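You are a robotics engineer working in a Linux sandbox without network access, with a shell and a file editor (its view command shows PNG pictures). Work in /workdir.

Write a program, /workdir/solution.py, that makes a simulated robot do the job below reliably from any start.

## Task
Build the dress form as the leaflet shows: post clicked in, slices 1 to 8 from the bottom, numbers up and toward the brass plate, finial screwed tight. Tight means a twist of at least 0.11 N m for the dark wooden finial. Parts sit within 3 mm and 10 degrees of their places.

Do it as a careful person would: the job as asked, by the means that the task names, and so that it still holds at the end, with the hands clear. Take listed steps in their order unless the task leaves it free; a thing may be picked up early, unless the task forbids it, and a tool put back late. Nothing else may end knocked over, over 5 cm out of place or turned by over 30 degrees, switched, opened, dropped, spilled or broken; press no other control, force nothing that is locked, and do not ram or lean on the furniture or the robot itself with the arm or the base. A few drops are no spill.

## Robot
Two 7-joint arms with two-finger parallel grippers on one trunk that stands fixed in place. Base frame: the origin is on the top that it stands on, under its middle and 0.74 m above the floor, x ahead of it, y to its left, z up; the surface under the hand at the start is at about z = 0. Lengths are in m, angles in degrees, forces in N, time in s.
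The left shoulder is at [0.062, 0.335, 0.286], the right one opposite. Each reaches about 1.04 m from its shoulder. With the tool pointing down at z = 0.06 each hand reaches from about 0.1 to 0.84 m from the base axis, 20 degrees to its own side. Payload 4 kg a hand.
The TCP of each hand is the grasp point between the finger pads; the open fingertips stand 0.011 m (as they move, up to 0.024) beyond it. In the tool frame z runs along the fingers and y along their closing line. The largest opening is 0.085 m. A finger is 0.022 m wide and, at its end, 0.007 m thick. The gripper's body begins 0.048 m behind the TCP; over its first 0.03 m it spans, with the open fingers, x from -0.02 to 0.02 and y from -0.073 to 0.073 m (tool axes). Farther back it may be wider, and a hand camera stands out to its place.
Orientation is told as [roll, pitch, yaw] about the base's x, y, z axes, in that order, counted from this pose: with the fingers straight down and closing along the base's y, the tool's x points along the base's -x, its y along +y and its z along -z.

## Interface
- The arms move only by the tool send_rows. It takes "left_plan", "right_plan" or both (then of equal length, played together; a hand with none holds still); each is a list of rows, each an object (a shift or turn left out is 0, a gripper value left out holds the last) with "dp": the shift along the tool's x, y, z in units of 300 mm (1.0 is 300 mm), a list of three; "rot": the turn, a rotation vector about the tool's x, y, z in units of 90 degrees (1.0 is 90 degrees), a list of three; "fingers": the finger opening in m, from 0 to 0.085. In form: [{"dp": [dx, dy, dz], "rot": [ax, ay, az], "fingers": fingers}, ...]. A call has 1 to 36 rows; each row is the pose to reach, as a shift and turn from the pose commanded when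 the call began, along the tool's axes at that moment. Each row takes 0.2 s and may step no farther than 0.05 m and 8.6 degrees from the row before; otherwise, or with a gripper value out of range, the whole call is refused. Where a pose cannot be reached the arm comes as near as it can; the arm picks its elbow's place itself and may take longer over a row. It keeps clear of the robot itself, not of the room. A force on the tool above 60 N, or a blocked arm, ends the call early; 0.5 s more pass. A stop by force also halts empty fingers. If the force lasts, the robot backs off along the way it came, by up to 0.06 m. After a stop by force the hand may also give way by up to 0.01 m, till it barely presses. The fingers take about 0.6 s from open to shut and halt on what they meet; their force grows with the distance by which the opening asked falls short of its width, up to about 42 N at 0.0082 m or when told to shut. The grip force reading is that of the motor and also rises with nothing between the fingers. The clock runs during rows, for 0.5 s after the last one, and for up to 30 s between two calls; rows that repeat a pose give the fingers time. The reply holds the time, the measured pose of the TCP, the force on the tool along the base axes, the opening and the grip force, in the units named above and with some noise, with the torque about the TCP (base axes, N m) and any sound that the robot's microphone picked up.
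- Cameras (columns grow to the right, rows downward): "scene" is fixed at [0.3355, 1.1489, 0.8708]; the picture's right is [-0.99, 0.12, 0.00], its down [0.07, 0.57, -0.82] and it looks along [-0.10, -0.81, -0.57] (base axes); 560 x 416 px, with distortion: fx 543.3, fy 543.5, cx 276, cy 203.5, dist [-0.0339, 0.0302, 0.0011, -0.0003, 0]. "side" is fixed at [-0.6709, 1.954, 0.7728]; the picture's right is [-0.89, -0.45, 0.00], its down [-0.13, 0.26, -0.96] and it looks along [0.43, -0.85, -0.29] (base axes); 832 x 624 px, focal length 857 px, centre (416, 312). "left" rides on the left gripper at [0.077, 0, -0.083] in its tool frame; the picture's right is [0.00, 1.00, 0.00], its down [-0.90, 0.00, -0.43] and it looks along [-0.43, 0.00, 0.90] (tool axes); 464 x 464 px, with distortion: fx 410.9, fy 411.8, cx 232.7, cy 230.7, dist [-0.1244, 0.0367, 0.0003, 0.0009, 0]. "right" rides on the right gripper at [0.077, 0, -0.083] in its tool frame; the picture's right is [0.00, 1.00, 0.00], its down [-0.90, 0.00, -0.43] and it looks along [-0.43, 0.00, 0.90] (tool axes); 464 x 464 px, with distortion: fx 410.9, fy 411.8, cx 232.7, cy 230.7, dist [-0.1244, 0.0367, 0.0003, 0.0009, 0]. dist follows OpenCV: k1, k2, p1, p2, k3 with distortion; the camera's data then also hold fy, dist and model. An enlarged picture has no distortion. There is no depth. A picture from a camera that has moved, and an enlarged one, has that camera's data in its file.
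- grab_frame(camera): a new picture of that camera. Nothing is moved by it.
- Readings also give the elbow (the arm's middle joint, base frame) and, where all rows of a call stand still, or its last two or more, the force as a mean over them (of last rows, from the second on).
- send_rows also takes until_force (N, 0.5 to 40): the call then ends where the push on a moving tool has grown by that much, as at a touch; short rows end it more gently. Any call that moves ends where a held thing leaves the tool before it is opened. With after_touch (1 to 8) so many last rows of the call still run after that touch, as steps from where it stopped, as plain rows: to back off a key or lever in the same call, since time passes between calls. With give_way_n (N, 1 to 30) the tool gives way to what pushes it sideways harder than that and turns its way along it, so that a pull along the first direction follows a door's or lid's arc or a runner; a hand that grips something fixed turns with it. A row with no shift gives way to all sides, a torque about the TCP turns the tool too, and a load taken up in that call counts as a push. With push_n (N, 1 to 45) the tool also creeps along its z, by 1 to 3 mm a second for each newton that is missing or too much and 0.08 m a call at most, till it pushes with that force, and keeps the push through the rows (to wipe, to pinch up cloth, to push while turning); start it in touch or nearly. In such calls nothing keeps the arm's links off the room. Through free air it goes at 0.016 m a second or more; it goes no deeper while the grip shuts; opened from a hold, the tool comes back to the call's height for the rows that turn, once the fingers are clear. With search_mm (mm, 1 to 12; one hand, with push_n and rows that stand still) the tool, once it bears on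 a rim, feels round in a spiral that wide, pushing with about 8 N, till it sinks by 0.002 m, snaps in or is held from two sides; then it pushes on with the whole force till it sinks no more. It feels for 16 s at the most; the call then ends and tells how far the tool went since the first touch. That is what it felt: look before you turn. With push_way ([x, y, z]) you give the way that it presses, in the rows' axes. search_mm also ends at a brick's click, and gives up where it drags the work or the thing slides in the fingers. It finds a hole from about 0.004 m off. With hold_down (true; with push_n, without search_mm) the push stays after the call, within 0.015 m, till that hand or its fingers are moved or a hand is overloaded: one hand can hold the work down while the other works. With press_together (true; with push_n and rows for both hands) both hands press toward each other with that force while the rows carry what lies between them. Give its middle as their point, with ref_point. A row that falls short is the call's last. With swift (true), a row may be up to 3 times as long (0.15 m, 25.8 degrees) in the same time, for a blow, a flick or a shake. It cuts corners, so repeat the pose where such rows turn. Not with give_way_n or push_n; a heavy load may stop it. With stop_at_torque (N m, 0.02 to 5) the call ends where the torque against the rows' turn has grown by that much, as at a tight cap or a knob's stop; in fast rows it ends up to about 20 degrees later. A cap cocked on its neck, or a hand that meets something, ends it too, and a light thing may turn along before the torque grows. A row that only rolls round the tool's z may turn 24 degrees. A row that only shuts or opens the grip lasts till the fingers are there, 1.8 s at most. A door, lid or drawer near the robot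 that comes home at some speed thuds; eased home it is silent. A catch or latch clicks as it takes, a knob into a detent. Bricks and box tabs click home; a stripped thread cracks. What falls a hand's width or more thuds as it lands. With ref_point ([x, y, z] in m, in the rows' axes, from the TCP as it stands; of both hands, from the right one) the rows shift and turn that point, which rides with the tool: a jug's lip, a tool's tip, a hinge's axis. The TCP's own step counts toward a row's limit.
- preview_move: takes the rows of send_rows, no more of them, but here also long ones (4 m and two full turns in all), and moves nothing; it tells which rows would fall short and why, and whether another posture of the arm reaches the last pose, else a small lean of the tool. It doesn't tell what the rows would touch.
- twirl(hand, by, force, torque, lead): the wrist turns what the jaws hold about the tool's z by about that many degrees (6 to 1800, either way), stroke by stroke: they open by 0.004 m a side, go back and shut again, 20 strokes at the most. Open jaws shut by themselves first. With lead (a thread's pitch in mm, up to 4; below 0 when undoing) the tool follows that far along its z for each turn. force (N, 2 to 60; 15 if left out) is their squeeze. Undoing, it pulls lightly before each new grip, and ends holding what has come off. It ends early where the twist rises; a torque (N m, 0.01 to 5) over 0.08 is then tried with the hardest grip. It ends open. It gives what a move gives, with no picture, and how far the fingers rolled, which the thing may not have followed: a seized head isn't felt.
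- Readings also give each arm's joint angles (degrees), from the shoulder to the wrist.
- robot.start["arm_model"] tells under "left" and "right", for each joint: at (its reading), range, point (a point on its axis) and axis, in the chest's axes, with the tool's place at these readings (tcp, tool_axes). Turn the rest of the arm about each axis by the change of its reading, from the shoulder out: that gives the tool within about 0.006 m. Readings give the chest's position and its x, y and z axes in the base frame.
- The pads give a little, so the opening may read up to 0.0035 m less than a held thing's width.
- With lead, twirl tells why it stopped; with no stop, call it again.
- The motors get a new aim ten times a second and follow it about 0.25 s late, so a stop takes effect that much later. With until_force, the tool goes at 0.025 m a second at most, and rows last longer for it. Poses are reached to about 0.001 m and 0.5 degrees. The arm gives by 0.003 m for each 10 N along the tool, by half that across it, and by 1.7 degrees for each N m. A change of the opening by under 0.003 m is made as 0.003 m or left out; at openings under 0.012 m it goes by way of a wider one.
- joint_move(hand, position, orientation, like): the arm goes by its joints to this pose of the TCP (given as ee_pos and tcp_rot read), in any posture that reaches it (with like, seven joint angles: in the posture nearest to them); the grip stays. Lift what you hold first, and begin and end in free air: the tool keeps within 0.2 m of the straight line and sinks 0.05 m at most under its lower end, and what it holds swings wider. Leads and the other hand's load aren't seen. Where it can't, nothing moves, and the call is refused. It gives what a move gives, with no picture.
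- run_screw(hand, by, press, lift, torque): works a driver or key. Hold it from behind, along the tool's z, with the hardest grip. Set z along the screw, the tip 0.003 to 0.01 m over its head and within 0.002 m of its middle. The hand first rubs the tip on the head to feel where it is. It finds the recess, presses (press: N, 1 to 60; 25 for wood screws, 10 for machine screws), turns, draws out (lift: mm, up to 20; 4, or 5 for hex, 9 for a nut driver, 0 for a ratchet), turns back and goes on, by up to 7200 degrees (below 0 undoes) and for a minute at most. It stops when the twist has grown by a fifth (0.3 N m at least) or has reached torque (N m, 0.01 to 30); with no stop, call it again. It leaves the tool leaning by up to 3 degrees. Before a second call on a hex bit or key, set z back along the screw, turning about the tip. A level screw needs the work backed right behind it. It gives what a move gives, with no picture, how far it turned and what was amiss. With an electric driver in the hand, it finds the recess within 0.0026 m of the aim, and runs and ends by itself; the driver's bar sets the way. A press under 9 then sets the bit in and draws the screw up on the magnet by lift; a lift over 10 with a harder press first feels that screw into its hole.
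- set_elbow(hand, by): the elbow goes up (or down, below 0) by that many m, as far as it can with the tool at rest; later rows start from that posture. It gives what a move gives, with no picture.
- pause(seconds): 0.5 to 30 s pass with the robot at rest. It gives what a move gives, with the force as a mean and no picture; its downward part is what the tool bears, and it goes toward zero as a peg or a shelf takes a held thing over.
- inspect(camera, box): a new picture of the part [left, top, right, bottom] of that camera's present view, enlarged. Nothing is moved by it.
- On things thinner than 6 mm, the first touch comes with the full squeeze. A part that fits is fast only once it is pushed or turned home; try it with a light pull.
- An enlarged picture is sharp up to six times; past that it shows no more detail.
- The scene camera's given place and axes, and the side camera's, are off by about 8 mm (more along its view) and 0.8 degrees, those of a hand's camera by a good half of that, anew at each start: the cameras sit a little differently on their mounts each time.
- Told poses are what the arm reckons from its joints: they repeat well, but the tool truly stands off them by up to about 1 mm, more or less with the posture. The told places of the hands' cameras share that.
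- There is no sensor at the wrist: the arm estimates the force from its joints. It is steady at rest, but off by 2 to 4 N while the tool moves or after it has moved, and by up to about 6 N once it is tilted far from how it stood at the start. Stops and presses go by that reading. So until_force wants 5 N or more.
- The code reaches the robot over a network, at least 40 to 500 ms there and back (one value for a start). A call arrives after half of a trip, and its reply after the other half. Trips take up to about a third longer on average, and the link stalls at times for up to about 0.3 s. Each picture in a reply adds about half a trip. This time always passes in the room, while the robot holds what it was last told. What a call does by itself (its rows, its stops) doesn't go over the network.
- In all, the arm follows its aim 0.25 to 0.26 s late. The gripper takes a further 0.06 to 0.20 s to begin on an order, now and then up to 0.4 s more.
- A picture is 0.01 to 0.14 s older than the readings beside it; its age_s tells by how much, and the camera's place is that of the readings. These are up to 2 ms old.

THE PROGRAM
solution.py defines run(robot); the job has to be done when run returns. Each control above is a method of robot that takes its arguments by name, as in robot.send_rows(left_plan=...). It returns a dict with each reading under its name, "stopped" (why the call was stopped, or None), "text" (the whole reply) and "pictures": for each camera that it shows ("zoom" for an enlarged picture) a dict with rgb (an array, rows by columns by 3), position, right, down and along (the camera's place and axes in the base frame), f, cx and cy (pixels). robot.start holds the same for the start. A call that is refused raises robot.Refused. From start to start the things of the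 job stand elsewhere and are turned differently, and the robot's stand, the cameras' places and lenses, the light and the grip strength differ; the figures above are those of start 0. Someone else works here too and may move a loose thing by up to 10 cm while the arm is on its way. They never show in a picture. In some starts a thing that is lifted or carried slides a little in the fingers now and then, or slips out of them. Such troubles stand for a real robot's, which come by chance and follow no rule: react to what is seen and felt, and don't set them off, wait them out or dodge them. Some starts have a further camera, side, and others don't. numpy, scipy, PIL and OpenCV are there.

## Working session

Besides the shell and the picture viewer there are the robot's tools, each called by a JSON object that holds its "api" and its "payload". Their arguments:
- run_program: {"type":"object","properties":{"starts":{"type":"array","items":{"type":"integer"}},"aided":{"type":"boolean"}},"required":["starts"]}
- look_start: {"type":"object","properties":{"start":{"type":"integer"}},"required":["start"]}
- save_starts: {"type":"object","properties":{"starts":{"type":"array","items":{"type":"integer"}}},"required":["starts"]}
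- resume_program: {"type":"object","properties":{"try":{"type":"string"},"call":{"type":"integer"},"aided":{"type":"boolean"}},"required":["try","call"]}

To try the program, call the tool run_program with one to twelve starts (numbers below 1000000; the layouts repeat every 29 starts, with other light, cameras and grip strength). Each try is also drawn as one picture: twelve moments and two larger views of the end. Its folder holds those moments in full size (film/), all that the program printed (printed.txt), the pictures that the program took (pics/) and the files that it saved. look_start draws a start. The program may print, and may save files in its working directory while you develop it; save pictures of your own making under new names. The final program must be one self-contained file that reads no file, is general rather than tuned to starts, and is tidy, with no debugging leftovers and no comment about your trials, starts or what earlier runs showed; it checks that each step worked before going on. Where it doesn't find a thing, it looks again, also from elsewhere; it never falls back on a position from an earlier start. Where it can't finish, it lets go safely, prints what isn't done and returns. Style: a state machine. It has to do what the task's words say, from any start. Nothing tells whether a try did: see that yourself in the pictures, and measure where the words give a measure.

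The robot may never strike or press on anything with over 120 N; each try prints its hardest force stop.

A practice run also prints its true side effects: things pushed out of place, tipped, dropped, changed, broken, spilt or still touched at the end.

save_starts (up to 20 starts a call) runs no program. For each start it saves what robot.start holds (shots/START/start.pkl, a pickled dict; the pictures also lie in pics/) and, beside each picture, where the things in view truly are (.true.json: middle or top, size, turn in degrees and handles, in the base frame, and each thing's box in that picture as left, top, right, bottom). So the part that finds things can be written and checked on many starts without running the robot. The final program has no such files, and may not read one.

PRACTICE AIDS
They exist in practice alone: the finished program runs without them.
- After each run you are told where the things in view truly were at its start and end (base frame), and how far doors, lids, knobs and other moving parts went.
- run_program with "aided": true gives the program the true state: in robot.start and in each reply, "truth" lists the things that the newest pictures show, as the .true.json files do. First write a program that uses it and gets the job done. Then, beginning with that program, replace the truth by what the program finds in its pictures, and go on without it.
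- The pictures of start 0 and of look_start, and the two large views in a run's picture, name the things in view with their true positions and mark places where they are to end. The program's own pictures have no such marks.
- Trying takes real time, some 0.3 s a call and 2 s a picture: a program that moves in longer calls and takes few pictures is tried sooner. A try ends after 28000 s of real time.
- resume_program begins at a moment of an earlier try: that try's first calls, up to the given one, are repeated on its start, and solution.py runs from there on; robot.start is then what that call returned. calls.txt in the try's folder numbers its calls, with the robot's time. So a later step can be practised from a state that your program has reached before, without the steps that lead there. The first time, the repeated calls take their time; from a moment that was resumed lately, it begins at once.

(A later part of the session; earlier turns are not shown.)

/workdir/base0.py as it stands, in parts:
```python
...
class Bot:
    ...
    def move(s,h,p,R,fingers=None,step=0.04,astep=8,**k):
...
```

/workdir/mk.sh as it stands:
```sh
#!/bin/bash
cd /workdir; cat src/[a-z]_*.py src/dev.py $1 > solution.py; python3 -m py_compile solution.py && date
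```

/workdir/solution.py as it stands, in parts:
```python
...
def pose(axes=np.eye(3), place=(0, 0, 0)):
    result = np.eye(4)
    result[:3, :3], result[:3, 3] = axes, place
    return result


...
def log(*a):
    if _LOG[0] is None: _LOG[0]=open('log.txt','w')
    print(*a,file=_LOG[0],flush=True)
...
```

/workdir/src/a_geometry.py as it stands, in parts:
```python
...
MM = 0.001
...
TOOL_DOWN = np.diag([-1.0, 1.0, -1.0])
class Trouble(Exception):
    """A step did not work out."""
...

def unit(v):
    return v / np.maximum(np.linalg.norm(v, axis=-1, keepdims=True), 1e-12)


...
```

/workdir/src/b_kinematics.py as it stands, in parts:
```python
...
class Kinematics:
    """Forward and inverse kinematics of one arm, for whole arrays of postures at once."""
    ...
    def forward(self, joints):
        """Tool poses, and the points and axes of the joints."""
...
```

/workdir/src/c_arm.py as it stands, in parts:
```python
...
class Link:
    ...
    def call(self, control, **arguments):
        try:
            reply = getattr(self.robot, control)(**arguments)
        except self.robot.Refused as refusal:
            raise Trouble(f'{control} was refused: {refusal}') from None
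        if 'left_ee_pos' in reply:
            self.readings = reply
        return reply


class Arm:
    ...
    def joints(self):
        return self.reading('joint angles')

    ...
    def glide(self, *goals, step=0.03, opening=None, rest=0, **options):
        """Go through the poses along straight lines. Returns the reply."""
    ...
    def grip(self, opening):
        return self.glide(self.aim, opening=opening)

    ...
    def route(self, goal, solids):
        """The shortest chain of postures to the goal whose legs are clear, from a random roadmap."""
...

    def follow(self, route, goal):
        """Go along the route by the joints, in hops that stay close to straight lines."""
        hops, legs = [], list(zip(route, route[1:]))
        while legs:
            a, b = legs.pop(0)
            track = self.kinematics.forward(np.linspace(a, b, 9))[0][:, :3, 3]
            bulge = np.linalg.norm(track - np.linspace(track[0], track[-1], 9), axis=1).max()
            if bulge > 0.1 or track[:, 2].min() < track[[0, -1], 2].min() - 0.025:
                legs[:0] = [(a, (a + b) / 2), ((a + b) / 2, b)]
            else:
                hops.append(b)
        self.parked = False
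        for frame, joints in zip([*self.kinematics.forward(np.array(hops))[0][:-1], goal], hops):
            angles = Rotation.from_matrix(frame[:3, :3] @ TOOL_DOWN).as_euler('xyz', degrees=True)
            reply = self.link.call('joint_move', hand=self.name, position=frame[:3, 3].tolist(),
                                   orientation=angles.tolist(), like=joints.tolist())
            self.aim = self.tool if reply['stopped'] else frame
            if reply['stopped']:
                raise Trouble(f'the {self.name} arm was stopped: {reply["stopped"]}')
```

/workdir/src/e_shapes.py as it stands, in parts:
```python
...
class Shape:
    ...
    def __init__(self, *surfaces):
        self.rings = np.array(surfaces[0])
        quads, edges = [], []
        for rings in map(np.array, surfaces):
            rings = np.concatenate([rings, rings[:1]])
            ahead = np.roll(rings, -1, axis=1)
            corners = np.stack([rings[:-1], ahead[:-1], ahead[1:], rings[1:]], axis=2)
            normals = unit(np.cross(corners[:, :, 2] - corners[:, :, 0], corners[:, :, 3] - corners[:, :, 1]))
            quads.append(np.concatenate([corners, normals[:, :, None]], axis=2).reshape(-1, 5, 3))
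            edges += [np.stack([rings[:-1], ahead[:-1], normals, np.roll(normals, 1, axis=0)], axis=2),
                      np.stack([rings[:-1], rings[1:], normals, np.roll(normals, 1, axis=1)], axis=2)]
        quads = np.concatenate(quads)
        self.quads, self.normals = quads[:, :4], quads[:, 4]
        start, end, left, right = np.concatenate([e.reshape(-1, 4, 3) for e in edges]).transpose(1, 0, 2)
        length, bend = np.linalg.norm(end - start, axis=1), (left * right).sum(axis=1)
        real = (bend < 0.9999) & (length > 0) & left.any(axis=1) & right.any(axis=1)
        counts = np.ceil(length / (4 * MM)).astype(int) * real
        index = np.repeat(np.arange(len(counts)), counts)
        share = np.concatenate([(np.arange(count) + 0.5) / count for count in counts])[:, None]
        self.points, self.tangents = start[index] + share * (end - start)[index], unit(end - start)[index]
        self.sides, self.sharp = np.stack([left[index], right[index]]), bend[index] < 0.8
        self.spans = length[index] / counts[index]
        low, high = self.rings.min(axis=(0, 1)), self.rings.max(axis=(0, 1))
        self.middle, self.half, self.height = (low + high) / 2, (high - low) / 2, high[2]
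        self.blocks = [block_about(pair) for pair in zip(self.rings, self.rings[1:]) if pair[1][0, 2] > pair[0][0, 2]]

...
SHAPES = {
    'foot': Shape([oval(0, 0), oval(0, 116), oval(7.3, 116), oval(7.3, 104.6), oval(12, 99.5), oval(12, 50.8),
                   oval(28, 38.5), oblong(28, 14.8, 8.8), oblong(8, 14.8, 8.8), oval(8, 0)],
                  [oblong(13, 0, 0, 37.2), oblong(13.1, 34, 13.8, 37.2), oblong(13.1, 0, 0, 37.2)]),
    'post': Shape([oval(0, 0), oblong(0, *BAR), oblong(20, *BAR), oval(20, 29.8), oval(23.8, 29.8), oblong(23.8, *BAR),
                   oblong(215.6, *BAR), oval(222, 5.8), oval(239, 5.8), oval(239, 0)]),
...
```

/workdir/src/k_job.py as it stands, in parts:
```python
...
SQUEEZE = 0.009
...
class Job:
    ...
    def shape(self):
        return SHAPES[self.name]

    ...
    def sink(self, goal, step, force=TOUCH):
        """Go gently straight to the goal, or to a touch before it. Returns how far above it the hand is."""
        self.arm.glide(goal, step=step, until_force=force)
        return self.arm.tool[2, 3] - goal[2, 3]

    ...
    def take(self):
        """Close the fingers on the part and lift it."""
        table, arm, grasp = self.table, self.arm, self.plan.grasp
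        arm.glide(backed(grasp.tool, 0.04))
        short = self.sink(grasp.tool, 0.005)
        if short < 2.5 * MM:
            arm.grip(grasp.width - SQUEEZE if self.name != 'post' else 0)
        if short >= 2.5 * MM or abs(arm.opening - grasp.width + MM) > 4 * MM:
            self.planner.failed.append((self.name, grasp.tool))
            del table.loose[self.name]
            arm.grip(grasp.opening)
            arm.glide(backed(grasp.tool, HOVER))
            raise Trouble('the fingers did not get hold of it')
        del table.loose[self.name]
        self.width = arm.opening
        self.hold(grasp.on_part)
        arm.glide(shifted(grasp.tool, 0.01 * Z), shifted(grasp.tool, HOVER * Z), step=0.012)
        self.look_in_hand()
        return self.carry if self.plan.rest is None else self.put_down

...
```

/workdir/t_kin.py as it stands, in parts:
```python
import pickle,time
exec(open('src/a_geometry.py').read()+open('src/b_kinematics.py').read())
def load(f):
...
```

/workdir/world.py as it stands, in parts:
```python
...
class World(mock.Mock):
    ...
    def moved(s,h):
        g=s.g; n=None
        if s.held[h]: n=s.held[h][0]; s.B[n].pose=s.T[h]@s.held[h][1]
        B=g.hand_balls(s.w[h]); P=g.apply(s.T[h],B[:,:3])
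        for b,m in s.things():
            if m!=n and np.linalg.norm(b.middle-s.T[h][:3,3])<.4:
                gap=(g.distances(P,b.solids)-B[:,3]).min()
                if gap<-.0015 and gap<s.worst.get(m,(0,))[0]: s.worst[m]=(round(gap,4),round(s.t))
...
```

View /workdir/runs/013_start19/film.png

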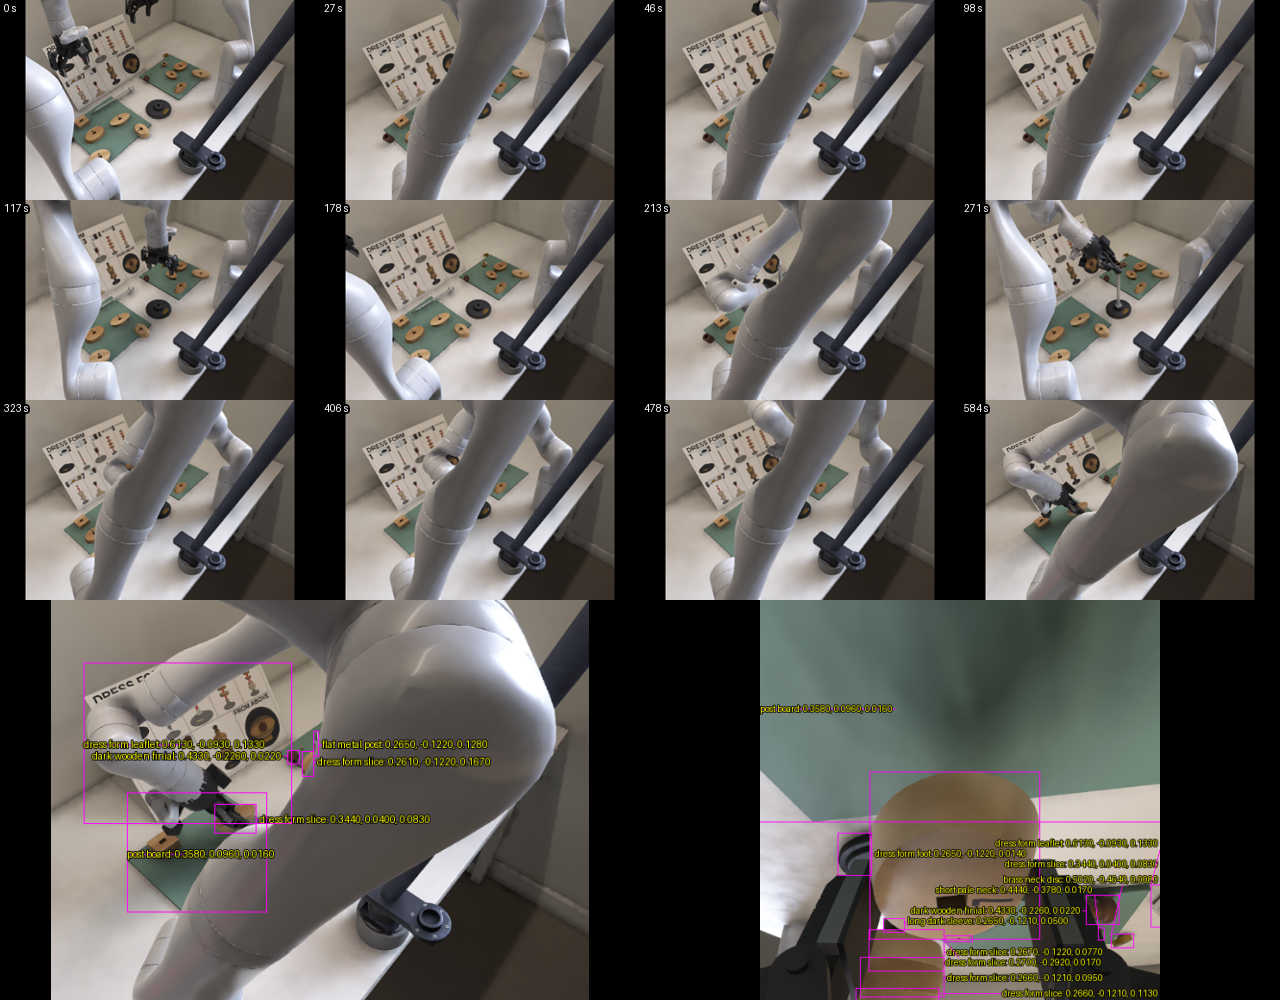

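```bash
cd /workdir && cat src/b_kinematics.py && cat > t16.py <<'E'
import sys,pickle,numpy as np
from solution import *
def load(run):
    f=open(f'runs/{run}/log.pkl','rb'); out=[]
    while True:
        try: out.append(pickle.load(f))
        except EOFError: return out
for run in sys.argv[1:]:
    L=load(run); start=L[0][2]; last=start
    for n,k,r in L:
        if n=='refused':
            h=k['hand']; kin=Kinematics(start['arm_model'][h],pose(np.array(start['chest axes']).T,start['chest position']))
            a=np.array(last[h+'_joint angles']); b=np.array(k['like'])
            print(run,r['text'],np.round(k['position'],3),np.round(k['orientation'],1)); print(a,b.round(1))
            print(kin.forward(np.linspace(a,b,9))[0][:,:3,3].round(3)); print(kin.limits.T)
        if isinstance(r,dict) and 'left_ee_pos' in r: last=r
E
python3 t16.py 013_start9 013_start19
```

```text
# --------------------------------------------------------------------------------------------------------------
# The robot's shape and kinematics
# --------------------------------------------------------------------------------------------------------------

WIDEST = 0.085
CAMERA_PLACE = np.array([0.077, 0.0, -0.083])
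CAMERA_LEAN = 25.6
MAST = [rod((0.05, 0, 0), (-0.11, 0, 0.85), 0.03), Solid(pose(place=(0.04, 0, 0.03)), (0.09, 0.06, 0.045))]
SWIVELS = np.arange(-80.0, 81.0, 16.0)
JOINT_MARGIN = 7.0
LINK_MARGIN = 0.015


def tip_reach(opening):
    """How far the fingertips stand beyond the TCP."""
    return 0.024 - 0.057 + np.sqrt(0.057 ** 2 - (0.005 + 0.369 * opening) ** 2)


def hand_balls(opening):
    """Balls (x, y, z, radius; tool frame) that fill the gripper, its cameras and the wrist."""
    tip, half = tip_reach(opening), opening / 2
    crank = np.radians(39 - 46 * opening / WIDEST)
    outer_link = np.linspace((half + 0.024, tip - 0.052), (0.0306 + 0.03 * np.cos(crank), 0.0317 * np.sin(crank) - 0.0835), 4)
    inner_link = np.linspace((half + 0.009, tip - 0.046), (0.0132, -0.0775), 4)[:3]
    quarter = [(0.0102, half + y, tip - 0.0008, 0.0008) for y in (0.0008, 0.0067)]
    quarter += [(x, half + 0.0038, tip - back, 0.0038) for x in (0.0025, 0.0075) for back in (0.0038, 0.010)]
    quarter += [(0.005, half + 0.007, tip - back, 0.007) for back in (0.016, 0.027, 0.038)]
    quarter += [(0.006, y, z, 0.009) for y, z in outer_link] + [(0.012, y, z, 0.009) for y, z in inner_link]
    side = quarter + [(-x, y, z, radius) for x, y, z, radius in quarter]
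    side += [(0, 0.036, -0.083, 0.019), (0, 0.018, -0.072, 0.021), (0.060, 0.029, -0.157, 0.023),
             (-0.045, 0.008, -0.095, 0.011), (-0.045, 0.008, -0.114, 0.011),
             (0.088, 0.006, -0.095, 0.010), (0.091, 0.006, -0.108, 0.010)]
    middle = [(0, 0, -0.066, 0.019), (0, 0, -0.095, 0.024), (0.076, 0, -0.103, 0.015), (0.060, 0, -0.157, 0.023)]
    middle += [(x, 0, -0.053, 0.005) for x in (-0.014, 0.014)] + [(x, 0, -0.102, 0.017) for x in (0.033, 0.056)]
    middle += [(0, 0, z, 0.040) for z in (-0.135, -0.165, -0.195, -0.225)]
    return np.array(side + [(x, -y, z, radius) for x, y, z, radius in side] + middle)


def ball_gaps(frames, balls, solids):
    """The least gap between the solids and the balls, for each of the frames that carry the balls."""
    centres = np.einsum('nij,kj->nki', frames[:, :3, :3], balls[:, :3]) + frames[:, None, :3, 3]
    return (distances(centres, solids) - balls[:, 3]).min(axis=1)


def euler_zyz(axes, flip):
    first = np.arctan2(flip * axes[..., 1, 2], flip * axes[..., 0, 2])
    second = flip * np.arccos(np.clip(axes[..., 2, 2], -1, 1))
    third = np.arctan2(flip * axes[..., 2, 1], -flip * axes[..., 2, 0])
    return np.degrees(np.stack([first, second, third], axis=-1))


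class Kinematics:
    """Forward and inverse kinematics of one arm, for whole arrays of postures at once."""

    def __init__(self, model, chest):
        self.limits = np.array(model['range'], float)
        self.axes = unit(np.array(model['axis']) @ chest[:3, :3].T)
        self.points = apply(chest, model['point'])
        self.tool = chest @ pose(np.array(model['tool_axes']).T, model['tcp'])
        tool, points, axes = self.forward(-np.array(model['at'])[None])
        self.tool, self.points, self.axes = tool[0], points[0], axes[0]
        self.signs = np.sign([axis[1 if i % 2 else 2] for i, axis in enumerate(self.axes)])
        self.shoulder = np.append(self.points[0, :2], self.points[1, 2])
        self.upper, self.fore = self.points[3, 2] - self.points[1, 2], self.points[5, 2] - self.points[3, 2]
        self.hand = self.tool[2, 3] - self.points[5, 2]
        self.column = rod(self.shoulder * (1, 1, 0), self.shoulder + 0.04 * Z, 0.05)

    def forward(self, joints):
        """Tool poses, and the points and axes of the joints."""
        axes, place = np.tile(np.eye(3), (len(joints), 1, 1)), np.zeros((len(joints), 3))
        joint_points, joint_axes = [], []
        for axis, point, angle in zip(self.axes, self.points, joints.T):
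            joint_points.append(axes @ point + place)
            joint_axes.append(axes @ axis)
            axes = axes @ turn(axis, angle)
            place = joint_points[-1] - axes @ point
        tool = np.tile(np.eye(4), (len(joints), 1, 1))
        tool[:, :3, :3], tool[:, :3, 3] = axes @ self.tool[:3, :3], axes @ self.tool[:3, 3] + place
        return tool, np.stack(joint_points, axis=1), np.stack(joint_axes, axis=1)

    def postures(self, frames):
        """Joint angles [frame, way, joint] for each way to hold elbow, shoulder and wrist; NaN where there are none."""
        ways = np.array(list(itertools.product(SWIVELS, (1, -1), (1, -1))))
        goals = np.repeat(frames, len(ways), axis=0)
        swivel, shoulder_flip, wrist_flip = np.tile(ways, (len(frames), 1)).T
        wrist = goals[:, :3, 3] - self.hand * goals[:, :3, 2]
        for _ in range(3):
            joints = self._solve(wrist, goals[:, :3, :3], np.radians(swivel), shoulder_flip, wrist_flip)
            miss = goals[:, :3, 3] - self.forward(joints)[0][:, :3, 3]
            wrist = wrist + miss
        joints[(np.linalg.norm(miss, axis=1) > 0.006) | (self.slack(joints) < JOINT_MARGIN)] = np.nan
        return joints.reshape(len(frames), len(ways), 7)

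    def _solve(self, wrist, tool_axes, swivel, shoulder_flip, wrist_flip):
        line = unit(wrist - self.shoulder)
        span = np.clip(np.linalg.norm(wrist - self.shoulder, axis=1), 0.15, self.upper + self.fore - 0.004)[:, None]
        sideways = unit(np.cross(Z, line))
        outward = np.cos(swivel)[:, None] * np.cross(line, sideways) + np.sin(swivel)[:, None] * sideways
        along = (span ** 2 + self.upper ** 2 - self.fore ** 2) / (2 * span)
        elbow = along * line + np.sqrt(self.upper ** 2 - along ** 2) * outward
        upper, fore = unit(elbow), unit(span * line - elbow)
        hinge = self.signs[3] * unit(np.cross(upper, fore))
        bend = self.signs[3] * np.degrees(np.arccos(np.clip((upper * fore).sum(axis=1), -1, 1)))
        upper_axes = np.stack([np.cross(hinge, upper), hinge, upper], axis=2)
        wrist_axes = (upper_axes @ turn(Y, bend)).transpose(0, 2, 1) @ tool_axes @ self.tool[:3, :3].T
        return self.signs * np.column_stack([euler_zyz(upper_axes, shoulder_flip), bend,
                                             euler_zyz(wrist_axes, wrist_flip)])

    def slack(self, joints):
        return np.minimum(joints - self.limits[:, 0], self.limits[:, 1] - joints).min(axis=-1)

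    def gaps(self, joints, solids):
        """Tool poses, and the least gap between the arm's links and the solids or the robot itself."""
        tool, points, _ = self.forward(joints)
        shoulder, elbow, wrist = points[:, 1, None], points[:, 3, None], points[:, 5, None]
        share = np.linspace(0, 1, 8)[:, None]
        upper, fore = shoulder + share[3:] * (elbow - shoulder), elbow + share * (wrist - elbow)
        hand = wrist + share * (tool[:, None, :3, 3] - wrist)
        links = distances(np.concatenate([upper, fore, hand[:, :3]], axis=1), solids + MAST) - 0.052
        column = distances(np.concatenate([fore[:, 5:], hand], axis=1), [self.column]) - 0.06
        folded = np.linalg.norm(upper[:, :, None] - hand[:, None, 2:], axis=3) - 0.12
        return tool, np.minimum.reduce([links.min(axis=1), column.min(axis=1), folded.min(axis=(1, 2))])

    def solids(self, joints):
        """The arm as an obstacle for the other one."""
        tool, points, _ = (value[0] for value in self.forward(joints[None]))
        shoulder, elbow, wrist = points[1], points[3], points[5]
        hand = Solid(tool @ pose(place=(0.022, 0, -0.078)), (0.082, 0.076, 0.102), 0.04)
        return [self.column, hand] + [rod(a - 0.04 * unit(b - a), b + 0.04 * unit(b - a), 0.055) for a, b in
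                                      ((shoulder, elbow), (elbow, wrist), (wrist, apply(tool, (0, 0, -0.18))))]

013_start9 it found no way there; nothing moved [ 0.303 -0.226  0.293] [  0.  -39.9 -47.2]
[ 42.9  28.3   1.  103.2  80.2  -6.6 133.9] [ 50.4  24.7 -35.2  96.8  58.   40.3 109.6]
[[ 0.533 -0.144  0.248]
 [ 0.515 -0.165  0.256]
 [ 0.493 -0.183  0.264]
 [ 0.468 -0.199  0.27 ]
 [ 0.44  -0.211  0.276]
 [ 0.409 -0.22   0.281]
 [ 0.375 -0.226  0.285]
 [ 0.34  -0.228  0.289]
 [ 0.303 -0.226  0.293]]
[[-175. -126. -175.    2. -175. -117. -175.]
 [ 175.  126.  175.  145.  175.  117.  175.]]
013_start19 it found no way there; nothing moved [ 0.261 -0.076  0.293] [  6.7 -29.7  95.7]
[59.3 54.6  0.3 66.3  9.5 87.9 16.8] [ -56.5   11.6  -88.4  116.9  -21.4   57.9 -102.9]
[[ 0.342  0.044  0.101]
 [ 0.342  0.021  0.121]
 [ 0.34   0.005  0.157]
 [ 0.337 -0.011  0.2  ]
 [ 0.329 -0.028  0.244]
 [ 0.316 -0.044  0.279]
 [ 0.298 -0.057  0.301]
 [ 0.279 -0.068  0.306]
 [ 0.261 -0.076  0.293]]
[[-175. -126. -175.    2. -175. -117. -175.]
 [ 175.  126.  175.  145.  175.  117.  175.]]
```

```bash
cd /workdir && cat src/g_finding.py; cat src/d_camera.py
```

```text
# --------------------------------------------------------------------------------------------------------------
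# Recognising the parts
# --------------------------------------------------------------------------------------------------------------

LEAFLET_WIDTH = 0.42
BOARD_SIDE, BOARD_HEIGHT = 0.26, 0.008


def silhouette(picture, body, scale=1.0, size=None, offset=(0, 0)):
    """The body's filled outline in the picture, or in a scaled and shifted copy of that size."""
    rings = np.int32(16 * (picture.project(apply(body.pose, body.shape.rings))[0] * scale + offset).clip(-999, 999))
    mask = np.zeros(size or picture.open_view.shape, np.uint8)
    for pair in zip(rings, rings[1:]):
        cv2.fillConvexPoly(mask, cv2.convexHull(np.vstack(pair)), 1, shift=4)
    return mask


def sphere_axes(count):
    heights = np.linspace(1, -1, count)
    ways = np.sqrt(1 - heights ** 2)[:, None] * direction(137.5 * np.arange(count)) + heights[:, None] * Z
    return np.array([axes_along(way) for way in ways])


def filled(mask):
    return ndimage.binary_fill_holes(mask).astype(np.float32)


class Sighting:
    """A coarse copy of a picture's coloured patches about a spot, to try outlines against."""

    def __init__(self, picture, spot, colour):
        self.picture = picture
        pixel, depth = picture.project(spot)
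        self.scale = depth / picture.focal / (1.2 * MM)
        patches = cv2.GaussianBlur(filled(picture.colours[colour]), (0, 0), 0.4 / self.scale)
        self.offset = 64 - pixel * self.scale
        warp = np.column_stack([self.scale * np.eye(2), self.offset])
        self.patches = cv2.warpAffine(patches, warp, (129, 129))

    def best_place(self, body):
        """How well the body's outline can cover a patch, and the ray to its middle when it does."""
        pixel = self.picture.project(body.middle)[0]
        half = min(int(np.linalg.norm(body.shape.half[[0, 2]]) / (1.2 * MM)) + 5, 52)
        inside = silhouette(self.picture, body, self.scale, (2 * half + 1,) * 2, half - pixel * self.scale)
        kernel = 1.8 * inside - 0.8 * cv2.dilate(inside, np.ones((7, 7)))
        window = self.patches[52 - half:77 + half, 52 - half:77 + half]
        scores = cv2.matchTemplate(window, kernel.astype(np.float32), cv2.TM_CCORR) / max(inside.sum(), 1)
        _, score, _, corner = cv2.minMaxLoc(scores)
        return score, self.picture.rays((np.array(corner) + 52 - self.offset) / self.scale)


def resting(shape, axes, spot, floor):
    """A body with these axes whose middle is over the spot and whose lowest point is at the floor's height."""
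    lowest = ((shape.rings - shape.middle) @ axes[2]).min()
    return Body(shape, pose(axes, np.append(spot[:2], floor - lowest) - axes @ shape.middle))


def guesses(shape, attitudes, spot, sightings):
    """The shape in each attitude, placed where it covers the patches best, with that score; the best first."""
    rated = []
    for axes in attitudes:
        body = resting(shape, axes, spot, 0.004)
        scores, rays = zip(*(sighting.best_place(body) for sighting in sightings))
        middle = meeting_point([sighting.picture.frame[:3, 3] for sighting in sightings], rays, body.middle)
        body.pose = shifted(body.pose, middle - body.middle)
        rated.append((np.mean(scores), body))
    return sorted(rated, key=lambda entry: -entry[0])


def number_shown(name, body, pictures):
    """How well the slice's own number is seen where it belongs: a correlation."""
    number = int(name[-1])
    size = 0.68 if number == 8 else 1.0
    across, down = np.meshgrid(np.arange(8) - 3.5, np.arange(13) + 0.5)
    cells = apply(body.pose, np.stack([size * across, -6.1 - size * down, np.full_like(down, 18)], axis=2) * MM)
    wanted, best = DIGITS[number - 1] - DIGITS[number - 1].mean(), 0.0
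    for picture in pictures:
        ink = -np.log(sample(picture.rgb, picture.project(cells)[0])[..., 0] + 10)
        if picture.shows(cells).all():
            best = max(best, (wanted * ink).mean() / (wanted.std() * np.hypot(ink.std(), 0.08)))
    return best


def likeness(name, body, pictures):
    """How sure it is that the fitted body is this part, by its edges, its colour and its number."""
    masks = [(silhouette(picture, body) & picture.open_view > 0, picture.colours) for picture in pictures]
    own = sum((inside & colours[COLOURS[name]]).sum() for inside, colours in masks)
    share = own / (sum(inside.sum() for inside, _ in masks) + 1)
    marked = 1.0
    if name.startswith('slice'):
        marked = 0.6 if body.tilt > 90 else min(1.0, 0.2 + number_shown(name, body, pictures))
    return body.match * min(1.0, 0.5 + share) * marked


def attitudes_of(name):
    if name in ROUND:
        return sphere_axes(120)[:60 if name in REVERSIBLE else None]
    upright = turn(Z, np.arange(0, 360, 15))
    return upright[:12] if name == 'holder' else np.concatenate([upright, upright @ turn(Y, 180)])


def recognise(spot, pictures, names):
    """Which of the named parts the pictures show at the spot: (likeness, name, body)."""
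    sightings = [Sighting(picture, spot, 'warm') for picture in pictures]
    tries = [(cover, name, body) for name in names
             for cover, body in guesses(SHAPES[name], attitudes_of(name), spot, sightings)[:8]]
    least = max(cover for cover, _, _ in tries) - 0.25
    rated = [(likeness(name, fit(body, pictures), pictures), name, body) for cover, name, body in tries if cover > least]
    return max(rated, key=lambda entry: entry[0])


def patch_middles(picture, mask, least_radius):
    """The middles of a mask's patches on the table, with their radii; patches that touch are told apart."""
    depth = cv2.distanceTransform(mask.astype(np.uint8), cv2.DIST_L2, 5)
    middles = []
    while depth.max() > 1.2:
        _, radius, _, pixel = cv2.minMaxLoc(depth)
        crest = ndimage.label(depth > 0.8 * radius)[0]
        crest = crest == crest[pixel[::-1]]
        inner = np.array(ndimage.center_of_mass(crest)[::-1])
        spot = picture.on_level(inner if mask[int(inner[1]), int(inner[0])] else pixel, 0.02)
        size = radius * picture.project(spot)[1] / picture.focal
        if size < least_radius:
            break
        middles.append((spot, size))
        depth[cv2.distanceTransform(np.uint8(~crest), cv2.DIST_L2, 5) < 1.3 * radius + 2] = 0
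    return middles


def find_foot(picture):
    """The foot, where the picture shows a black disc of its size with a brass plate on it."""
    table = picture.level(PLATE[2])
    for spot, radius in patch_middles(picture, filled(picture.colours['black']) > 0, 0.035):
        body = guesses(SHAPES['foot'], [np.eye(3)], spot, [Sighting(picture, spot, 'black')])[0][1]
        away = np.linalg.norm(table[..., :2] - body.middle[:2], axis=2)
        plate = picture.colours['warm'] & (away > 0.032) & (away < 0.048)
        if radius < 0.075 and plate.sum() > 20:
            axes = turn(Z, heading(np.median(table[plate], axis=0) - body.middle) - heading(PLATE))
            body = fit(resting(body.shape, axes, body.middle, 0), [picture], (0.03, 0.03, 0.01, 1, 1, 30))
            if body.match > 0.5:
                return body
    return None


def calibrate(foot, pictures):
    """Fit the foot and the camera's place on its mount together. Tells whether all the pictures then agree."""
    for picture in pictures:
        alone = guesses(foot.shape, [foot.pose[:3, :3]], foot.middle, [Sighting(picture, foot.middle, 'black')])[0][1]
        fit(alone, [picture], (0.03, 0.03, 0.03, 1, 1, 30))
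        picture.jitter = inverse(picture.frame) @ foot.pose @ inverse(alone.pose) @ picture.frame
    fit(foot, pictures, LEVEL, (2, 2, 1.4, 1, 0.7, 0.5, 0.4, 0.4), calibrate=pictures[0].camera)
    apart = [fit(Body(foot.shape, foot.pose), [picture]) for picture in pictures]
    return all(body.match > 0.5 and np.linalg.norm(body.middle - foot.middle) < 3 * MM for body in apart)


def post_lines(picture, searched):
    """Likely places and directions of a lying post in the searched part of a picture: two long edges close together,
    colourless between them, and a collar near one end."""
    cell, size = 1.25 * MM, 600
    light = np.log(picture.rgb.mean(axis=2) + 12)
    plain = np.float32(searched & ~picture.colours['warm'] & ~picture.colours['green'])
    middle = picture.on_level(picture.centre, 0.014)
    corners = size * np.array([(0, 0), (1, 0), (1, 1), (0, 1)], np.float32)
    found = []
    for angle in np.arange(0, 180, 1.5):
        frame = pose(turn(Z, angle), middle)
        spots = apply(frame, cell * np.pad(corners - size / 2, ((0, 0), (0, 1))))
        warp = cv2.getPerspectiveTransform(np.float32(picture.project(spots)[0]), corners)
        level, free = (cv2.warpPerspective(image, warp, (size, size)) for image in (light, plain))
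        along = np.abs(cv2.blur(cv2.Sobel(level, -1, 0, 1), (9, 1)))
        across = np.abs(cv2.blur(cv2.Sobel(level, -1, 1, 0), (1, 3)))
        lines, flanks = cv2.blur(along / (along + 0.2), (150, 1)), cv2.blur(across / (across + 0.2), (5, 3))
        bar = np.max([np.minimum(np.roll(lines, half, 0), np.roll(lines, -half, 0)) for half in (3, 4, 5, 6)], axis=0)
        bar *= cv2.blur(free, (170, 3)) ** 2
        collar = np.minimum(np.roll(flanks, 9, 0), np.roll(flanks, -9, 0))
        for way in (1, -1):
            _, score, _, pixel = cv2.minMaxLoc(bar * (0.05 + np.roll(collar, 78 * way, 1)))
            found.append((score, apply(frame, np.append(cell * (np.array(pixel) - size / 2), 0)), way * frame[:3, 0]))
    best = []
    for score, spot, way in sorted(found, key=lambda entry: -entry[0]):
        if len(best) < 4 and score > 0.03 and all(np.linalg.norm(spot - s) > 0.008 or way @ w < 0.99 for s, w in best):
            best.append((spot, way))
    return best


def ends_match(frame, pictures, covers, reach):
    """How well the post's collar and tip show where a post at this pose has them; its bar matches any two lines."""
    covers = [Body(SHAPES['post'], frame), *covers]
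    return float(np.prod([fit(Body(end, frame), pictures, FIXED, (reach,), covers).match + 0.05
                          for end in (COLLAR, POST_TIP)]) ** 0.5)


def fit_lying_post(spot, way, pictures, covers):
    """The post along that line, slid, swapped end for end and rolled till it matches best: (likeness, body)."""
    shape, play = SHAPES['post'], (0.03, 0.03, 0.002, 30, 30, 30)

    def laid(middle, axis, roll=0):
        axes = axes_along(axis * (1, 1, 0) - 0.05 * Z, Z) @ turn(Z, roll)
        return Body(shape, pose(axes, middle - axes @ shape.middle))

    bar = fit(laid(spot, way), pictures, play, covers=covers)
    way = bar.pose[:3, 2]
    slid = [laid(bar.middle + shift * way, end * way) for shift in np.arange(-0.06, 0.06, 0.003) for end in (1, -1)]
    best = max(slid, key=lambda body: ends_match(body.pose, pictures, [], 1.5))
    rolled = [fit(laid(best.middle, best.pose[:3, 2], roll), pictures, play, covers=covers) for roll in (0, 45, 90, 135)]
    return max(((body.match * ends_match(body.pose, pictures, covers, 0.6), body) for body in rolled),
               key=lambda entry: entry[0])


def find_leaflet(pictures):
    """The leaflet as a solid, from the print that two pictures of its face have in common."""
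    detector = cv2.SIFT_create(contrastThreshold=0.02)
    (keys_a, marks_a), (keys_b, marks_b) = (
        detector.detectAndCompute(np.uint8(p.rgb.mean(axis=2)), p.open_view) for p in pictures)
    if min(len(keys_a), len(keys_b)) < 30:
        return None
    eyes, points = [picture.frame[:3, 3] for picture in pictures], []
    for pair in cv2.BFMatcher(crossCheck=True).match(marks_a, marks_b):
        a, b = pictures[0].rays(keys_a[pair.queryIdx].pt), pictures[1].rays(keys_b[pair.trainIdx].pt)
        (far, _, gap), *_ = np.linalg.lstsq(np.column_stack([a, -b, unit(np.cross(a, b))]), eyes[1] - eyes[0])
        if abs(gap) < 2.5 * MM and far > 0.2:
            points.append(eyes[0] + far * a)
    points = np.array([point for point in points if point[2] > 0.015]).reshape(-1, 3)
    if len(points) < 30:
        return None
    planes = points[np.random.default_rng(0).integers(len(points), size=(300, 3))]
    normals = unit(np.cross(planes[:, 1] - planes[:, 0], planes[:, 2] - planes[:, 0]))
    near = np.abs(points @ normals.T - (planes[:, 0] * normals).sum(axis=1)) < 3 * MM
    face = points[near[:, (near.sum(axis=0) * normals.any(axis=1)).argmax()]]
    if len(face) < 25:
        return None
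    middle = face.mean(axis=0)
    normal = np.linalg.svd(face - middle, full_matrices=False)[2][2]
    axes = axes_along(normal * np.sign(normal[2]), Z)
    sideways = (face - middle) @ axes[:, 1]
    foot_line = middle - axes[:, 0] * middle[2] / axes[2, 0] + axes[:, 1] * (sideways.min() + sideways.max()) / 2
    width = LEAFLET_WIDTH / 2 + max(0.004, (LEAFLET_WIDTH - np.ptp(sideways)) / 2 - 0.01)
    return Solid(pose(axes, foot_line + axes @ (0.16, 0, -0.1)), (0.17, width, 0.1))


def find_boards(picture):
    """The green boards that the picture shows whole."""
    labels, count = ndimage.label(cv2.morphologyEx(np.uint8(picture.colours['green']), cv2.MORPH_CLOSE, np.ones((13, 13))))
    boards = []
    for label in np.flatnonzero(np.bincount(labels.ravel())[1:] > 3000) + 1:
        points = picture.on_level(np.argwhere(labels == label)[:, ::-1], BOARD_HEIGHT)
        middle, sides, angle = cv2.minAreaRect(np.float32(points[:, :2]))
        if np.abs(np.array(sides) - BOARD_SIDE).max() < 0.015:
            boards.append(Solid(pose(turn(Z, angle), (*middle, 0)), (*np.array(sides) / 2, BOARD_HEIGHT)))
    return boards


# --------------------------------------------------------------------------------------------------------------
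# Cameras and pictures
# --------------------------------------------------------------------------------------------------------------

def told_frame(data):
    axes = np.column_stack([data['right'], data['down'], data['along']])
    return pose(Rotation.from_matrix(axes).as_matrix(), data['position'])


class Camera:
    """A hand's camera. Its correction is the calibrated pose on the mount, in the frame that the robot tells."""

    def __init__(self, arm):
        self.arm, self.lens = arm, arm.link.readings['pictures'][arm.name]
        self.told_mount = inverse(arm.tool) @ told_frame(self.lens)
        self.correction = np.eye(4)
        self.white = np.ones(3)

    @property
    def mount(self):
        return self.told_mount @ self.correction

    def viewpoint(self, point, distance, axes):
        """The tool pose with these axes from which the camera has the point in the middle of its picture."""
        return pose(axes, point - axes @ apply(self.mount, (0, 0, distance)))

    def shoot(self, point=None, radius=None):
        """A picture without distortion: of the whole view, or enlarged about a point."""
        size = self.lens['rgb'].shape[0]
        box = np.array([0, 0, size, size])
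        if point is not None:
            local = apply(inverse(self.arm.tool @ self.mount), point)
            slope = local[:2] / max(local[2], 0.01)
            middle = self.lens['f'] * slope * (1 + self.lens['dist'][0] * min(slope @ slope, 0.6))
            half = np.clip(self.lens['f'] * radius / max(local[2], 0.01), 36, size / 2)
            middle = np.clip(middle + (self.lens['cx'], self.lens['cy']), half, size - half)
            box = np.concatenate([middle - half, middle + half])
        reply = self.arm.link.call('inspect', camera=self.arm.name, box=[int(round(edge)) for edge in box])
        return Picture(reply['pictures']['zoom'], self, self.arm.opening)

    def balance(self, picture):
        """Take the colour of the table, which fills most of a picture from high up, for white."""
        levels = np.log(picture.rgb[picture.open_view > 0] + 2)
        self.white = np.exp(np.median(levels - levels[:, 1:2], axis=0) + np.median(levels[:, 1]))


class Picture:
    def __init__(self, data, camera, opening):
        self.camera, self.told = camera, told_frame(data)
        self.tool = self.told @ inverse(camera.told_mount)
        self.focal, self.centre = data['f'], np.array([data['cx'], data['cy']])
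        self.rgb = cv2.GaussianBlur(np.asarray(data['rgb'], np.float32), (0, 0), 0.9)
        self.jitter = np.eye(4)
        self.open_view = np.zeros(self.rgb.shape[:2], np.uint8)
        self.open_view[3:-3, 3:-3] = 1
        balls = hand_balls(opening)
        centres, depths = self.project(apply(self.tool, balls[:, :3]))
        for centre, depth, radius in zip(centres, depths, balls[:, 3]):
            if depth > 2 * radius:
                cv2.circle(self.open_view, np.int32(centre), int(self.focal * (radius + 2 * MM) / depth), 0, -1)

    @property
    def frame(self):
        return self.told @ self.camera.correction @ self.jitter

    def project(self, points):
        """Pixels and depths of points."""
        local = apply(inverse(self.frame), points)
        return self.centre + self.focal * local[..., :2] / np.maximum(local[..., 2:], 0.005), local[..., 2]

    def rays(self, pixels):
        slope = (np.asarray(pixels, float) - self.centre) / self.focal
        return unit(np.concatenate([slope, np.ones_like(slope[..., :1])], axis=-1) @ self.frame[:3, :3].T)

    def on_level(self, pixels, height):
        """Where the rays through the pixels come down to that height."""
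        rays, eye = self.rays(pixels), self.frame[:3, 3]
        return eye + rays * ((eye[2] - height) / np.maximum(-rays[..., 2], 0.05))[..., None]

    def level(self, height):
        """For each pixel, the point that it shows at that height."""
        return self.on_level(np.stack(np.meshgrid(*map(np.arange, self.open_view.shape[::-1])), axis=2), height)

    def shows(self, points):
        return sample(self.open_view, self.project(points)[0]) > 0

    @cached_property
    def colours(self):
        """Masks by colour: wood or brass, each of these alone, the boards' green and the foot's black."""
        red, green, blue = np.moveaxis(np.log((self.rgb + 2) / self.camera.white), 2, 0)
        rosy, yellow = red - green, green - blue
        warm = (rosy > 0.085) | ((yellow > 0.18) & (rosy > -0.06))
        brass, dark = warm & (yellow > 0.25 + 1.5 * np.maximum(rosy, 0.1)), warm & (yellow < rosy - 0.04)
        masks = {'warm': warm, 'brass': brass, 'dark': dark, 'pale': warm & ~brass & ~dark, 'green': rosy < -0.13,
                 'black': (green < -0.6) & ~warm & (rosy > -0.13)}
        return {name: mask & (self.open_view > 0) for name, mask in masks.items()}


def sample(image, pixels):
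    """An image's values at pixels given in an array of any shape."""
    flat = np.clip(pixels, -9999, 9999).astype(np.float32).reshape(-1, 2)
    rows = np.resize(flat, (len(flat) // 512 + 1, 512, 2))
    values = cv2.remap(image, rows, None, cv2.INTER_LINEAR)
    return values.reshape(-1, *image.shape[2:])[:len(flat)].reshape(pixels.shape[:-1] + image.shape[2:])
```

```bash
cd /workdir && python3 - <<'E'
p='src/c_arm.py'; s=open(p).read()
i=s.index("    def follow(self, route, goal):")
s=s[:i]+'''    def follow(self, route, goal):
        """Go along the route in hops that stay close to straight lines; a short one that is refused goes by rows."""
        legs = list(zip(route, route[1:]))
        while legs:
            a, b = legs.pop(0)
            frames = self.kinematics.forward(np.linspace(a, b, 9))[0]
            track, end = frames[:, :3, 3], frames[-1] if legs else goal
            bulge = np.linalg.norm(track - np.linspace(track[0], track[-1], 9), axis=1).max()
            straight = bulge < 0.1 and track[:, 2].min() > track[[0, -1], 2].min() - 0.025
            if straight and self.hop(end, b):
                continue
            if np.abs(b - a).max() > 16:
                legs[:0] = [(a, (a + b) / 2), ((a + b) / 2, b)]
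            elif self.glide(frames[4], end)['stopped']:
                raise Trouble(f'the {self.name} arm was stopped on its way')

    def hop(self, goal, joints):
        """Go to the pose by the joints. Tells whether the robot took the move."""
        angles = Rotation.from_matrix(goal[:3, :3] @ TOOL_DOWN).as_euler('xyz', degrees=True)
        try:
            reply = self.link.call('joint_move', hand=self.name, position=goal[:3, 3].tolist(),
                                   orientation=angles.tolist(), like=joints.tolist())
        except Refusal:
            return False
        self.aim, self.parked = self.tool if reply['stopped'] else goal, False
        if reply['stopped']:
            raise Trouble(f'the {self.name} arm was stopped on its way')
        return True
'''
s=s.replace("raise Trouble(f'{control} was refused: {refusal}') from None","raise Refusal(f'{control} was refused: {refusal}') from None")
open(p,'w').write(s)
p='src/a_geometry.py'; s=open(p).read()
s=s.replace('''def unit(v):''','''class Refusal(Trouble):
    """The robot refused a call; it has not moved."""


def unit(v):''',1)
open(p,'w').write(s)
p='src/e_shapes.py'; s=open(p).read()
s=s.replace("""        self.blocks = [block_about""","""        self.taper = max(np.ptp(self.rings[1, :, 1]) - np.ptp(self.rings[2, :, 1]), 0.0)
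        self.blocks = [block_about""")
open(p,'w').write(s)
p='src/k_job.py'; s=open(p).read()
s=s.replace("""            arm.grip(grasp.width - SQUEEZE if self.name != 'post' else 0)
        if short >= 2.5 * MM or abs(arm.opening - grasp.width + MM) > 4 * MM:""","""            arm.grip(grasp.width - taper / 2 - SQUEEZE if self.name != 'post' else 0)
        if short >= 2.5 * MM or not -4 * MM - 0.6 * taper < arm.opening - grasp.width < 3 * MM:""")
s=s.replace("""        short = self.sink(grasp.tool, 0.005)
""","""        short, taper = self.sink(grasp.tool, 0.005), self.shape.taper
""")
open(p,'w').write(s)
E
./mk.sh; python3 -c "
from solution import *
print({n:round(s.taper*1000,1) for n,s in SHAPES.items()})"
```

```text
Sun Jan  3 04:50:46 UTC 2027
{'foot': np.float64(0.0), 'post': np.float64(0.0), 'sleeve': np.float64(0.0), 'slice 1': 0.0, 'slice 2': np.float64(5.2), 'slice 3': np.float64(9.8), 'slice 4': 0.0, 'slice 5': 0.0, 'slice 6': np.float64(1.8), 'slice 7': np.float64(10.1), 'slice 8': np.float64(9.3), 'neck': np.float64(0.0), 'disc': np.float64(0.0), 'finial': np.float64(0.0), 'holder': np.float64(0.0)}
```

{"api": "run_program", "payload": {"starts": [9,19]}}

```text
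start 9: the program ran to its end; ended at 308 s after 132 calls; force stops 0; side effects: none; picture: runs/014_start9/film.png
truly, at the start (base frame, m): dress form foot middle [0.29, -0.213, 0.014], turned -88.0 degrees; long dark sleeve middle [0.45, -0.008, 0.026], turned -54.0 degrees; dress form slice middle [0.25, -0.545, 0.017], turned -43.0 degrees; dress form slice middle [0.362, 0.112, 0.017], turned -11.0 degrees; dress form slice middle [0.229, -0.045, 0.017], turned 143.0 degrees; dress form slice middle [0.38, -0.37, 0.017], turned 67.0 degrees; dress form slice middle [0.239, 0.106, 0.017], turned -157.0 degrees; dress form slice middle [0.381, -0.505, 0.017], turned 29.0 degrees; dress form slice middle [0.36, -0.08, 0.017], turned -107.0 degrees; dress form slice middle [0.226, -0.408, 0.015], turned -63.0 degrees; short pale neck middle [0.463, -0.579, 0.017], turned -124.0 degrees; brass neck disc middle [0.493, -0.487, 0.012], turned 34.0 degrees; flat metal post middle [0.467, 0.131, 0.015], turned 92.0 degrees; dark wooden finial middle [0.462, -0.349, 0.022], turned 160.0 degrees; dress form leaflet middle [0.62, -0.225, 0.133], turned -87.0 degrees; finial board middle [0.369, -0.465, 0.009], turned -90.0 degrees
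truly, at the end (base frame, m): dress form foot middle [0.29, -0.213, 0.014], turned -88.0 degrees; long dark sleeve middle [0.289, -0.213, 0.05], turned -22.0 degrees; dress form slice middle [0.25, -0.545, 0.017], turned -43.0 degrees; dress form slice middle [0.362, 0.112, 0.017], turned -11.0 degrees; dress form slice middle [0.229, -0.045, 0.017], turned 143.0 degrees; dress form slice middle [0.38, -0.37, 0.017], turned 67.0 degrees; dress form slice middle [0.239, 0.106, 0.017], turned -157.0 degrees; dress form slice middle [0.381, -0.505, 0.017], turned 29.0 degrees; dress form slice middle [0.36, -0.08, 0.017], turned -107.0 degrees; dress form slice middle [0.226, -0.408, 0.015], turned -63.0 degrees; short pale neck middle [0.463, -0.579, 0.017], turned -124.0 degrees; brass neck disc middle [0.493, -0.487, 0.012], turned 34.0 degrees; flat metal post middle [0.29, -0.213, 0.128], turned 92.0 degrees; dark wooden finial middle [0.462, -0.349, 0.022], turned 160.0 degrees; post board middle [0.357, 0.0, 0.016], turned -88.0 degrees; finial board middle [0.369, -0.465, 0.009], turned -90.0 degrees
slice 1: no clear way for the left arm
slice 1: no clear way for the left arm
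slice 1: no clear way for the left arm
slice 1: no clear way for the left arm
slice 1: no clear way for the left arm
slice 1: no clear way for the left arm
slice 1: no clear way for the left arm
slice 1: no clear way for the left arm
slice 1: no clear way for the left arm
Not done: slice 1, slice 2, slice 3, slice 4, slice 5, slice 6, slice 7, slice 8, neck, disc, finial

start 19: the program ran to its end; ended at 761 s after 388 calls; force stops 0; side effects: none; picture: runs/014_start19/film.png
truly, at the start (base frame, m): dress form foot middle [0.265, -0.122, 0.014], turned -82.0 degrees; long dark sleeve middle [0.421, 0.24, 0.022], turned 66.0 degrees; dress form slice middle [0.249, -0.437, 0.017], turned -152.0 degrees; dress form slice middle [0.361, 0.158, 0.017], turned 90.0 degrees; dress form slice middle [0.234, 0.019, 0.017], turned 176.0 degrees; dress form slice middle [0.356, -0.33, 0.017], turned 169.0 degrees; dress form slice middle [0.263, 0.211, 0.017], turned 66.0 degrees; dress form slice middle [0.366, -0.418, 0.017], turned 82.0 degrees; dress form slice middle [0.341, 0.041, 0.017], turned 79.0 degrees; dress form slice middle [0.27, -0.292, 0.017], turned -84.0 degrees; short pale neck middle [0.444, -0.378, 0.017], turned -108.0 degrees; brass neck disc middle [0.502, -0.464, 0.008], turned 1.0 degrees; flat metal post middle [0.45, -0.022, 0.015], turned 88.0 degrees; dark wooden finial middle [0.433, -0.226, 0.022], turned -10.0 degrees; post board middle [0.358, 0.095, 0.016], turned -90.0 degrees; dress form leaflet middle [0.613, -0.093, 0.133], turned -93.0 degrees
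truly, at the end (base frame, m): dress form foot middle [0.265, -0.121, 0.014], turned -82.0 degrees; long dark sleeve middle [0.266, -0.121, 0.05], turned -165.0 degrees; dress form slice middle [0.267, -0.121, 0.077], turned -82.0 degrees; dress form slice middle [0.266, -0.121, 0.095], turned -82.0 degrees; dress form slice middle [0.266, -0.12, 0.113], turned -82.0 degrees; dress form slice middle [0.263, -0.121, 0.131], turned -82.0 degrees; dress form slice middle [0.261, -0.121, 0.149], turned -81.0 degrees; dress form slice middle [0.261, -0.121, 0.166], turned -81.0 degrees; dress form slice middle [0.263, -0.122, 0.184], turned -82.0 degrees; dress form slice middle [0.265, -0.121, 0.202], turned -82.0 degrees; short pale neck middle [0.265, -0.121, 0.22], turned -69.0 degrees; brass neck disc middle [0.265, -0.121, 0.233], turned 99.0 degrees; flat metal post middle [0.265, -0.121, 0.128], turned 98.0 degrees; dark wooden finial middle [0.265, -0.121, 0.26], turned -37.0 degrees
The dress form is built.
```

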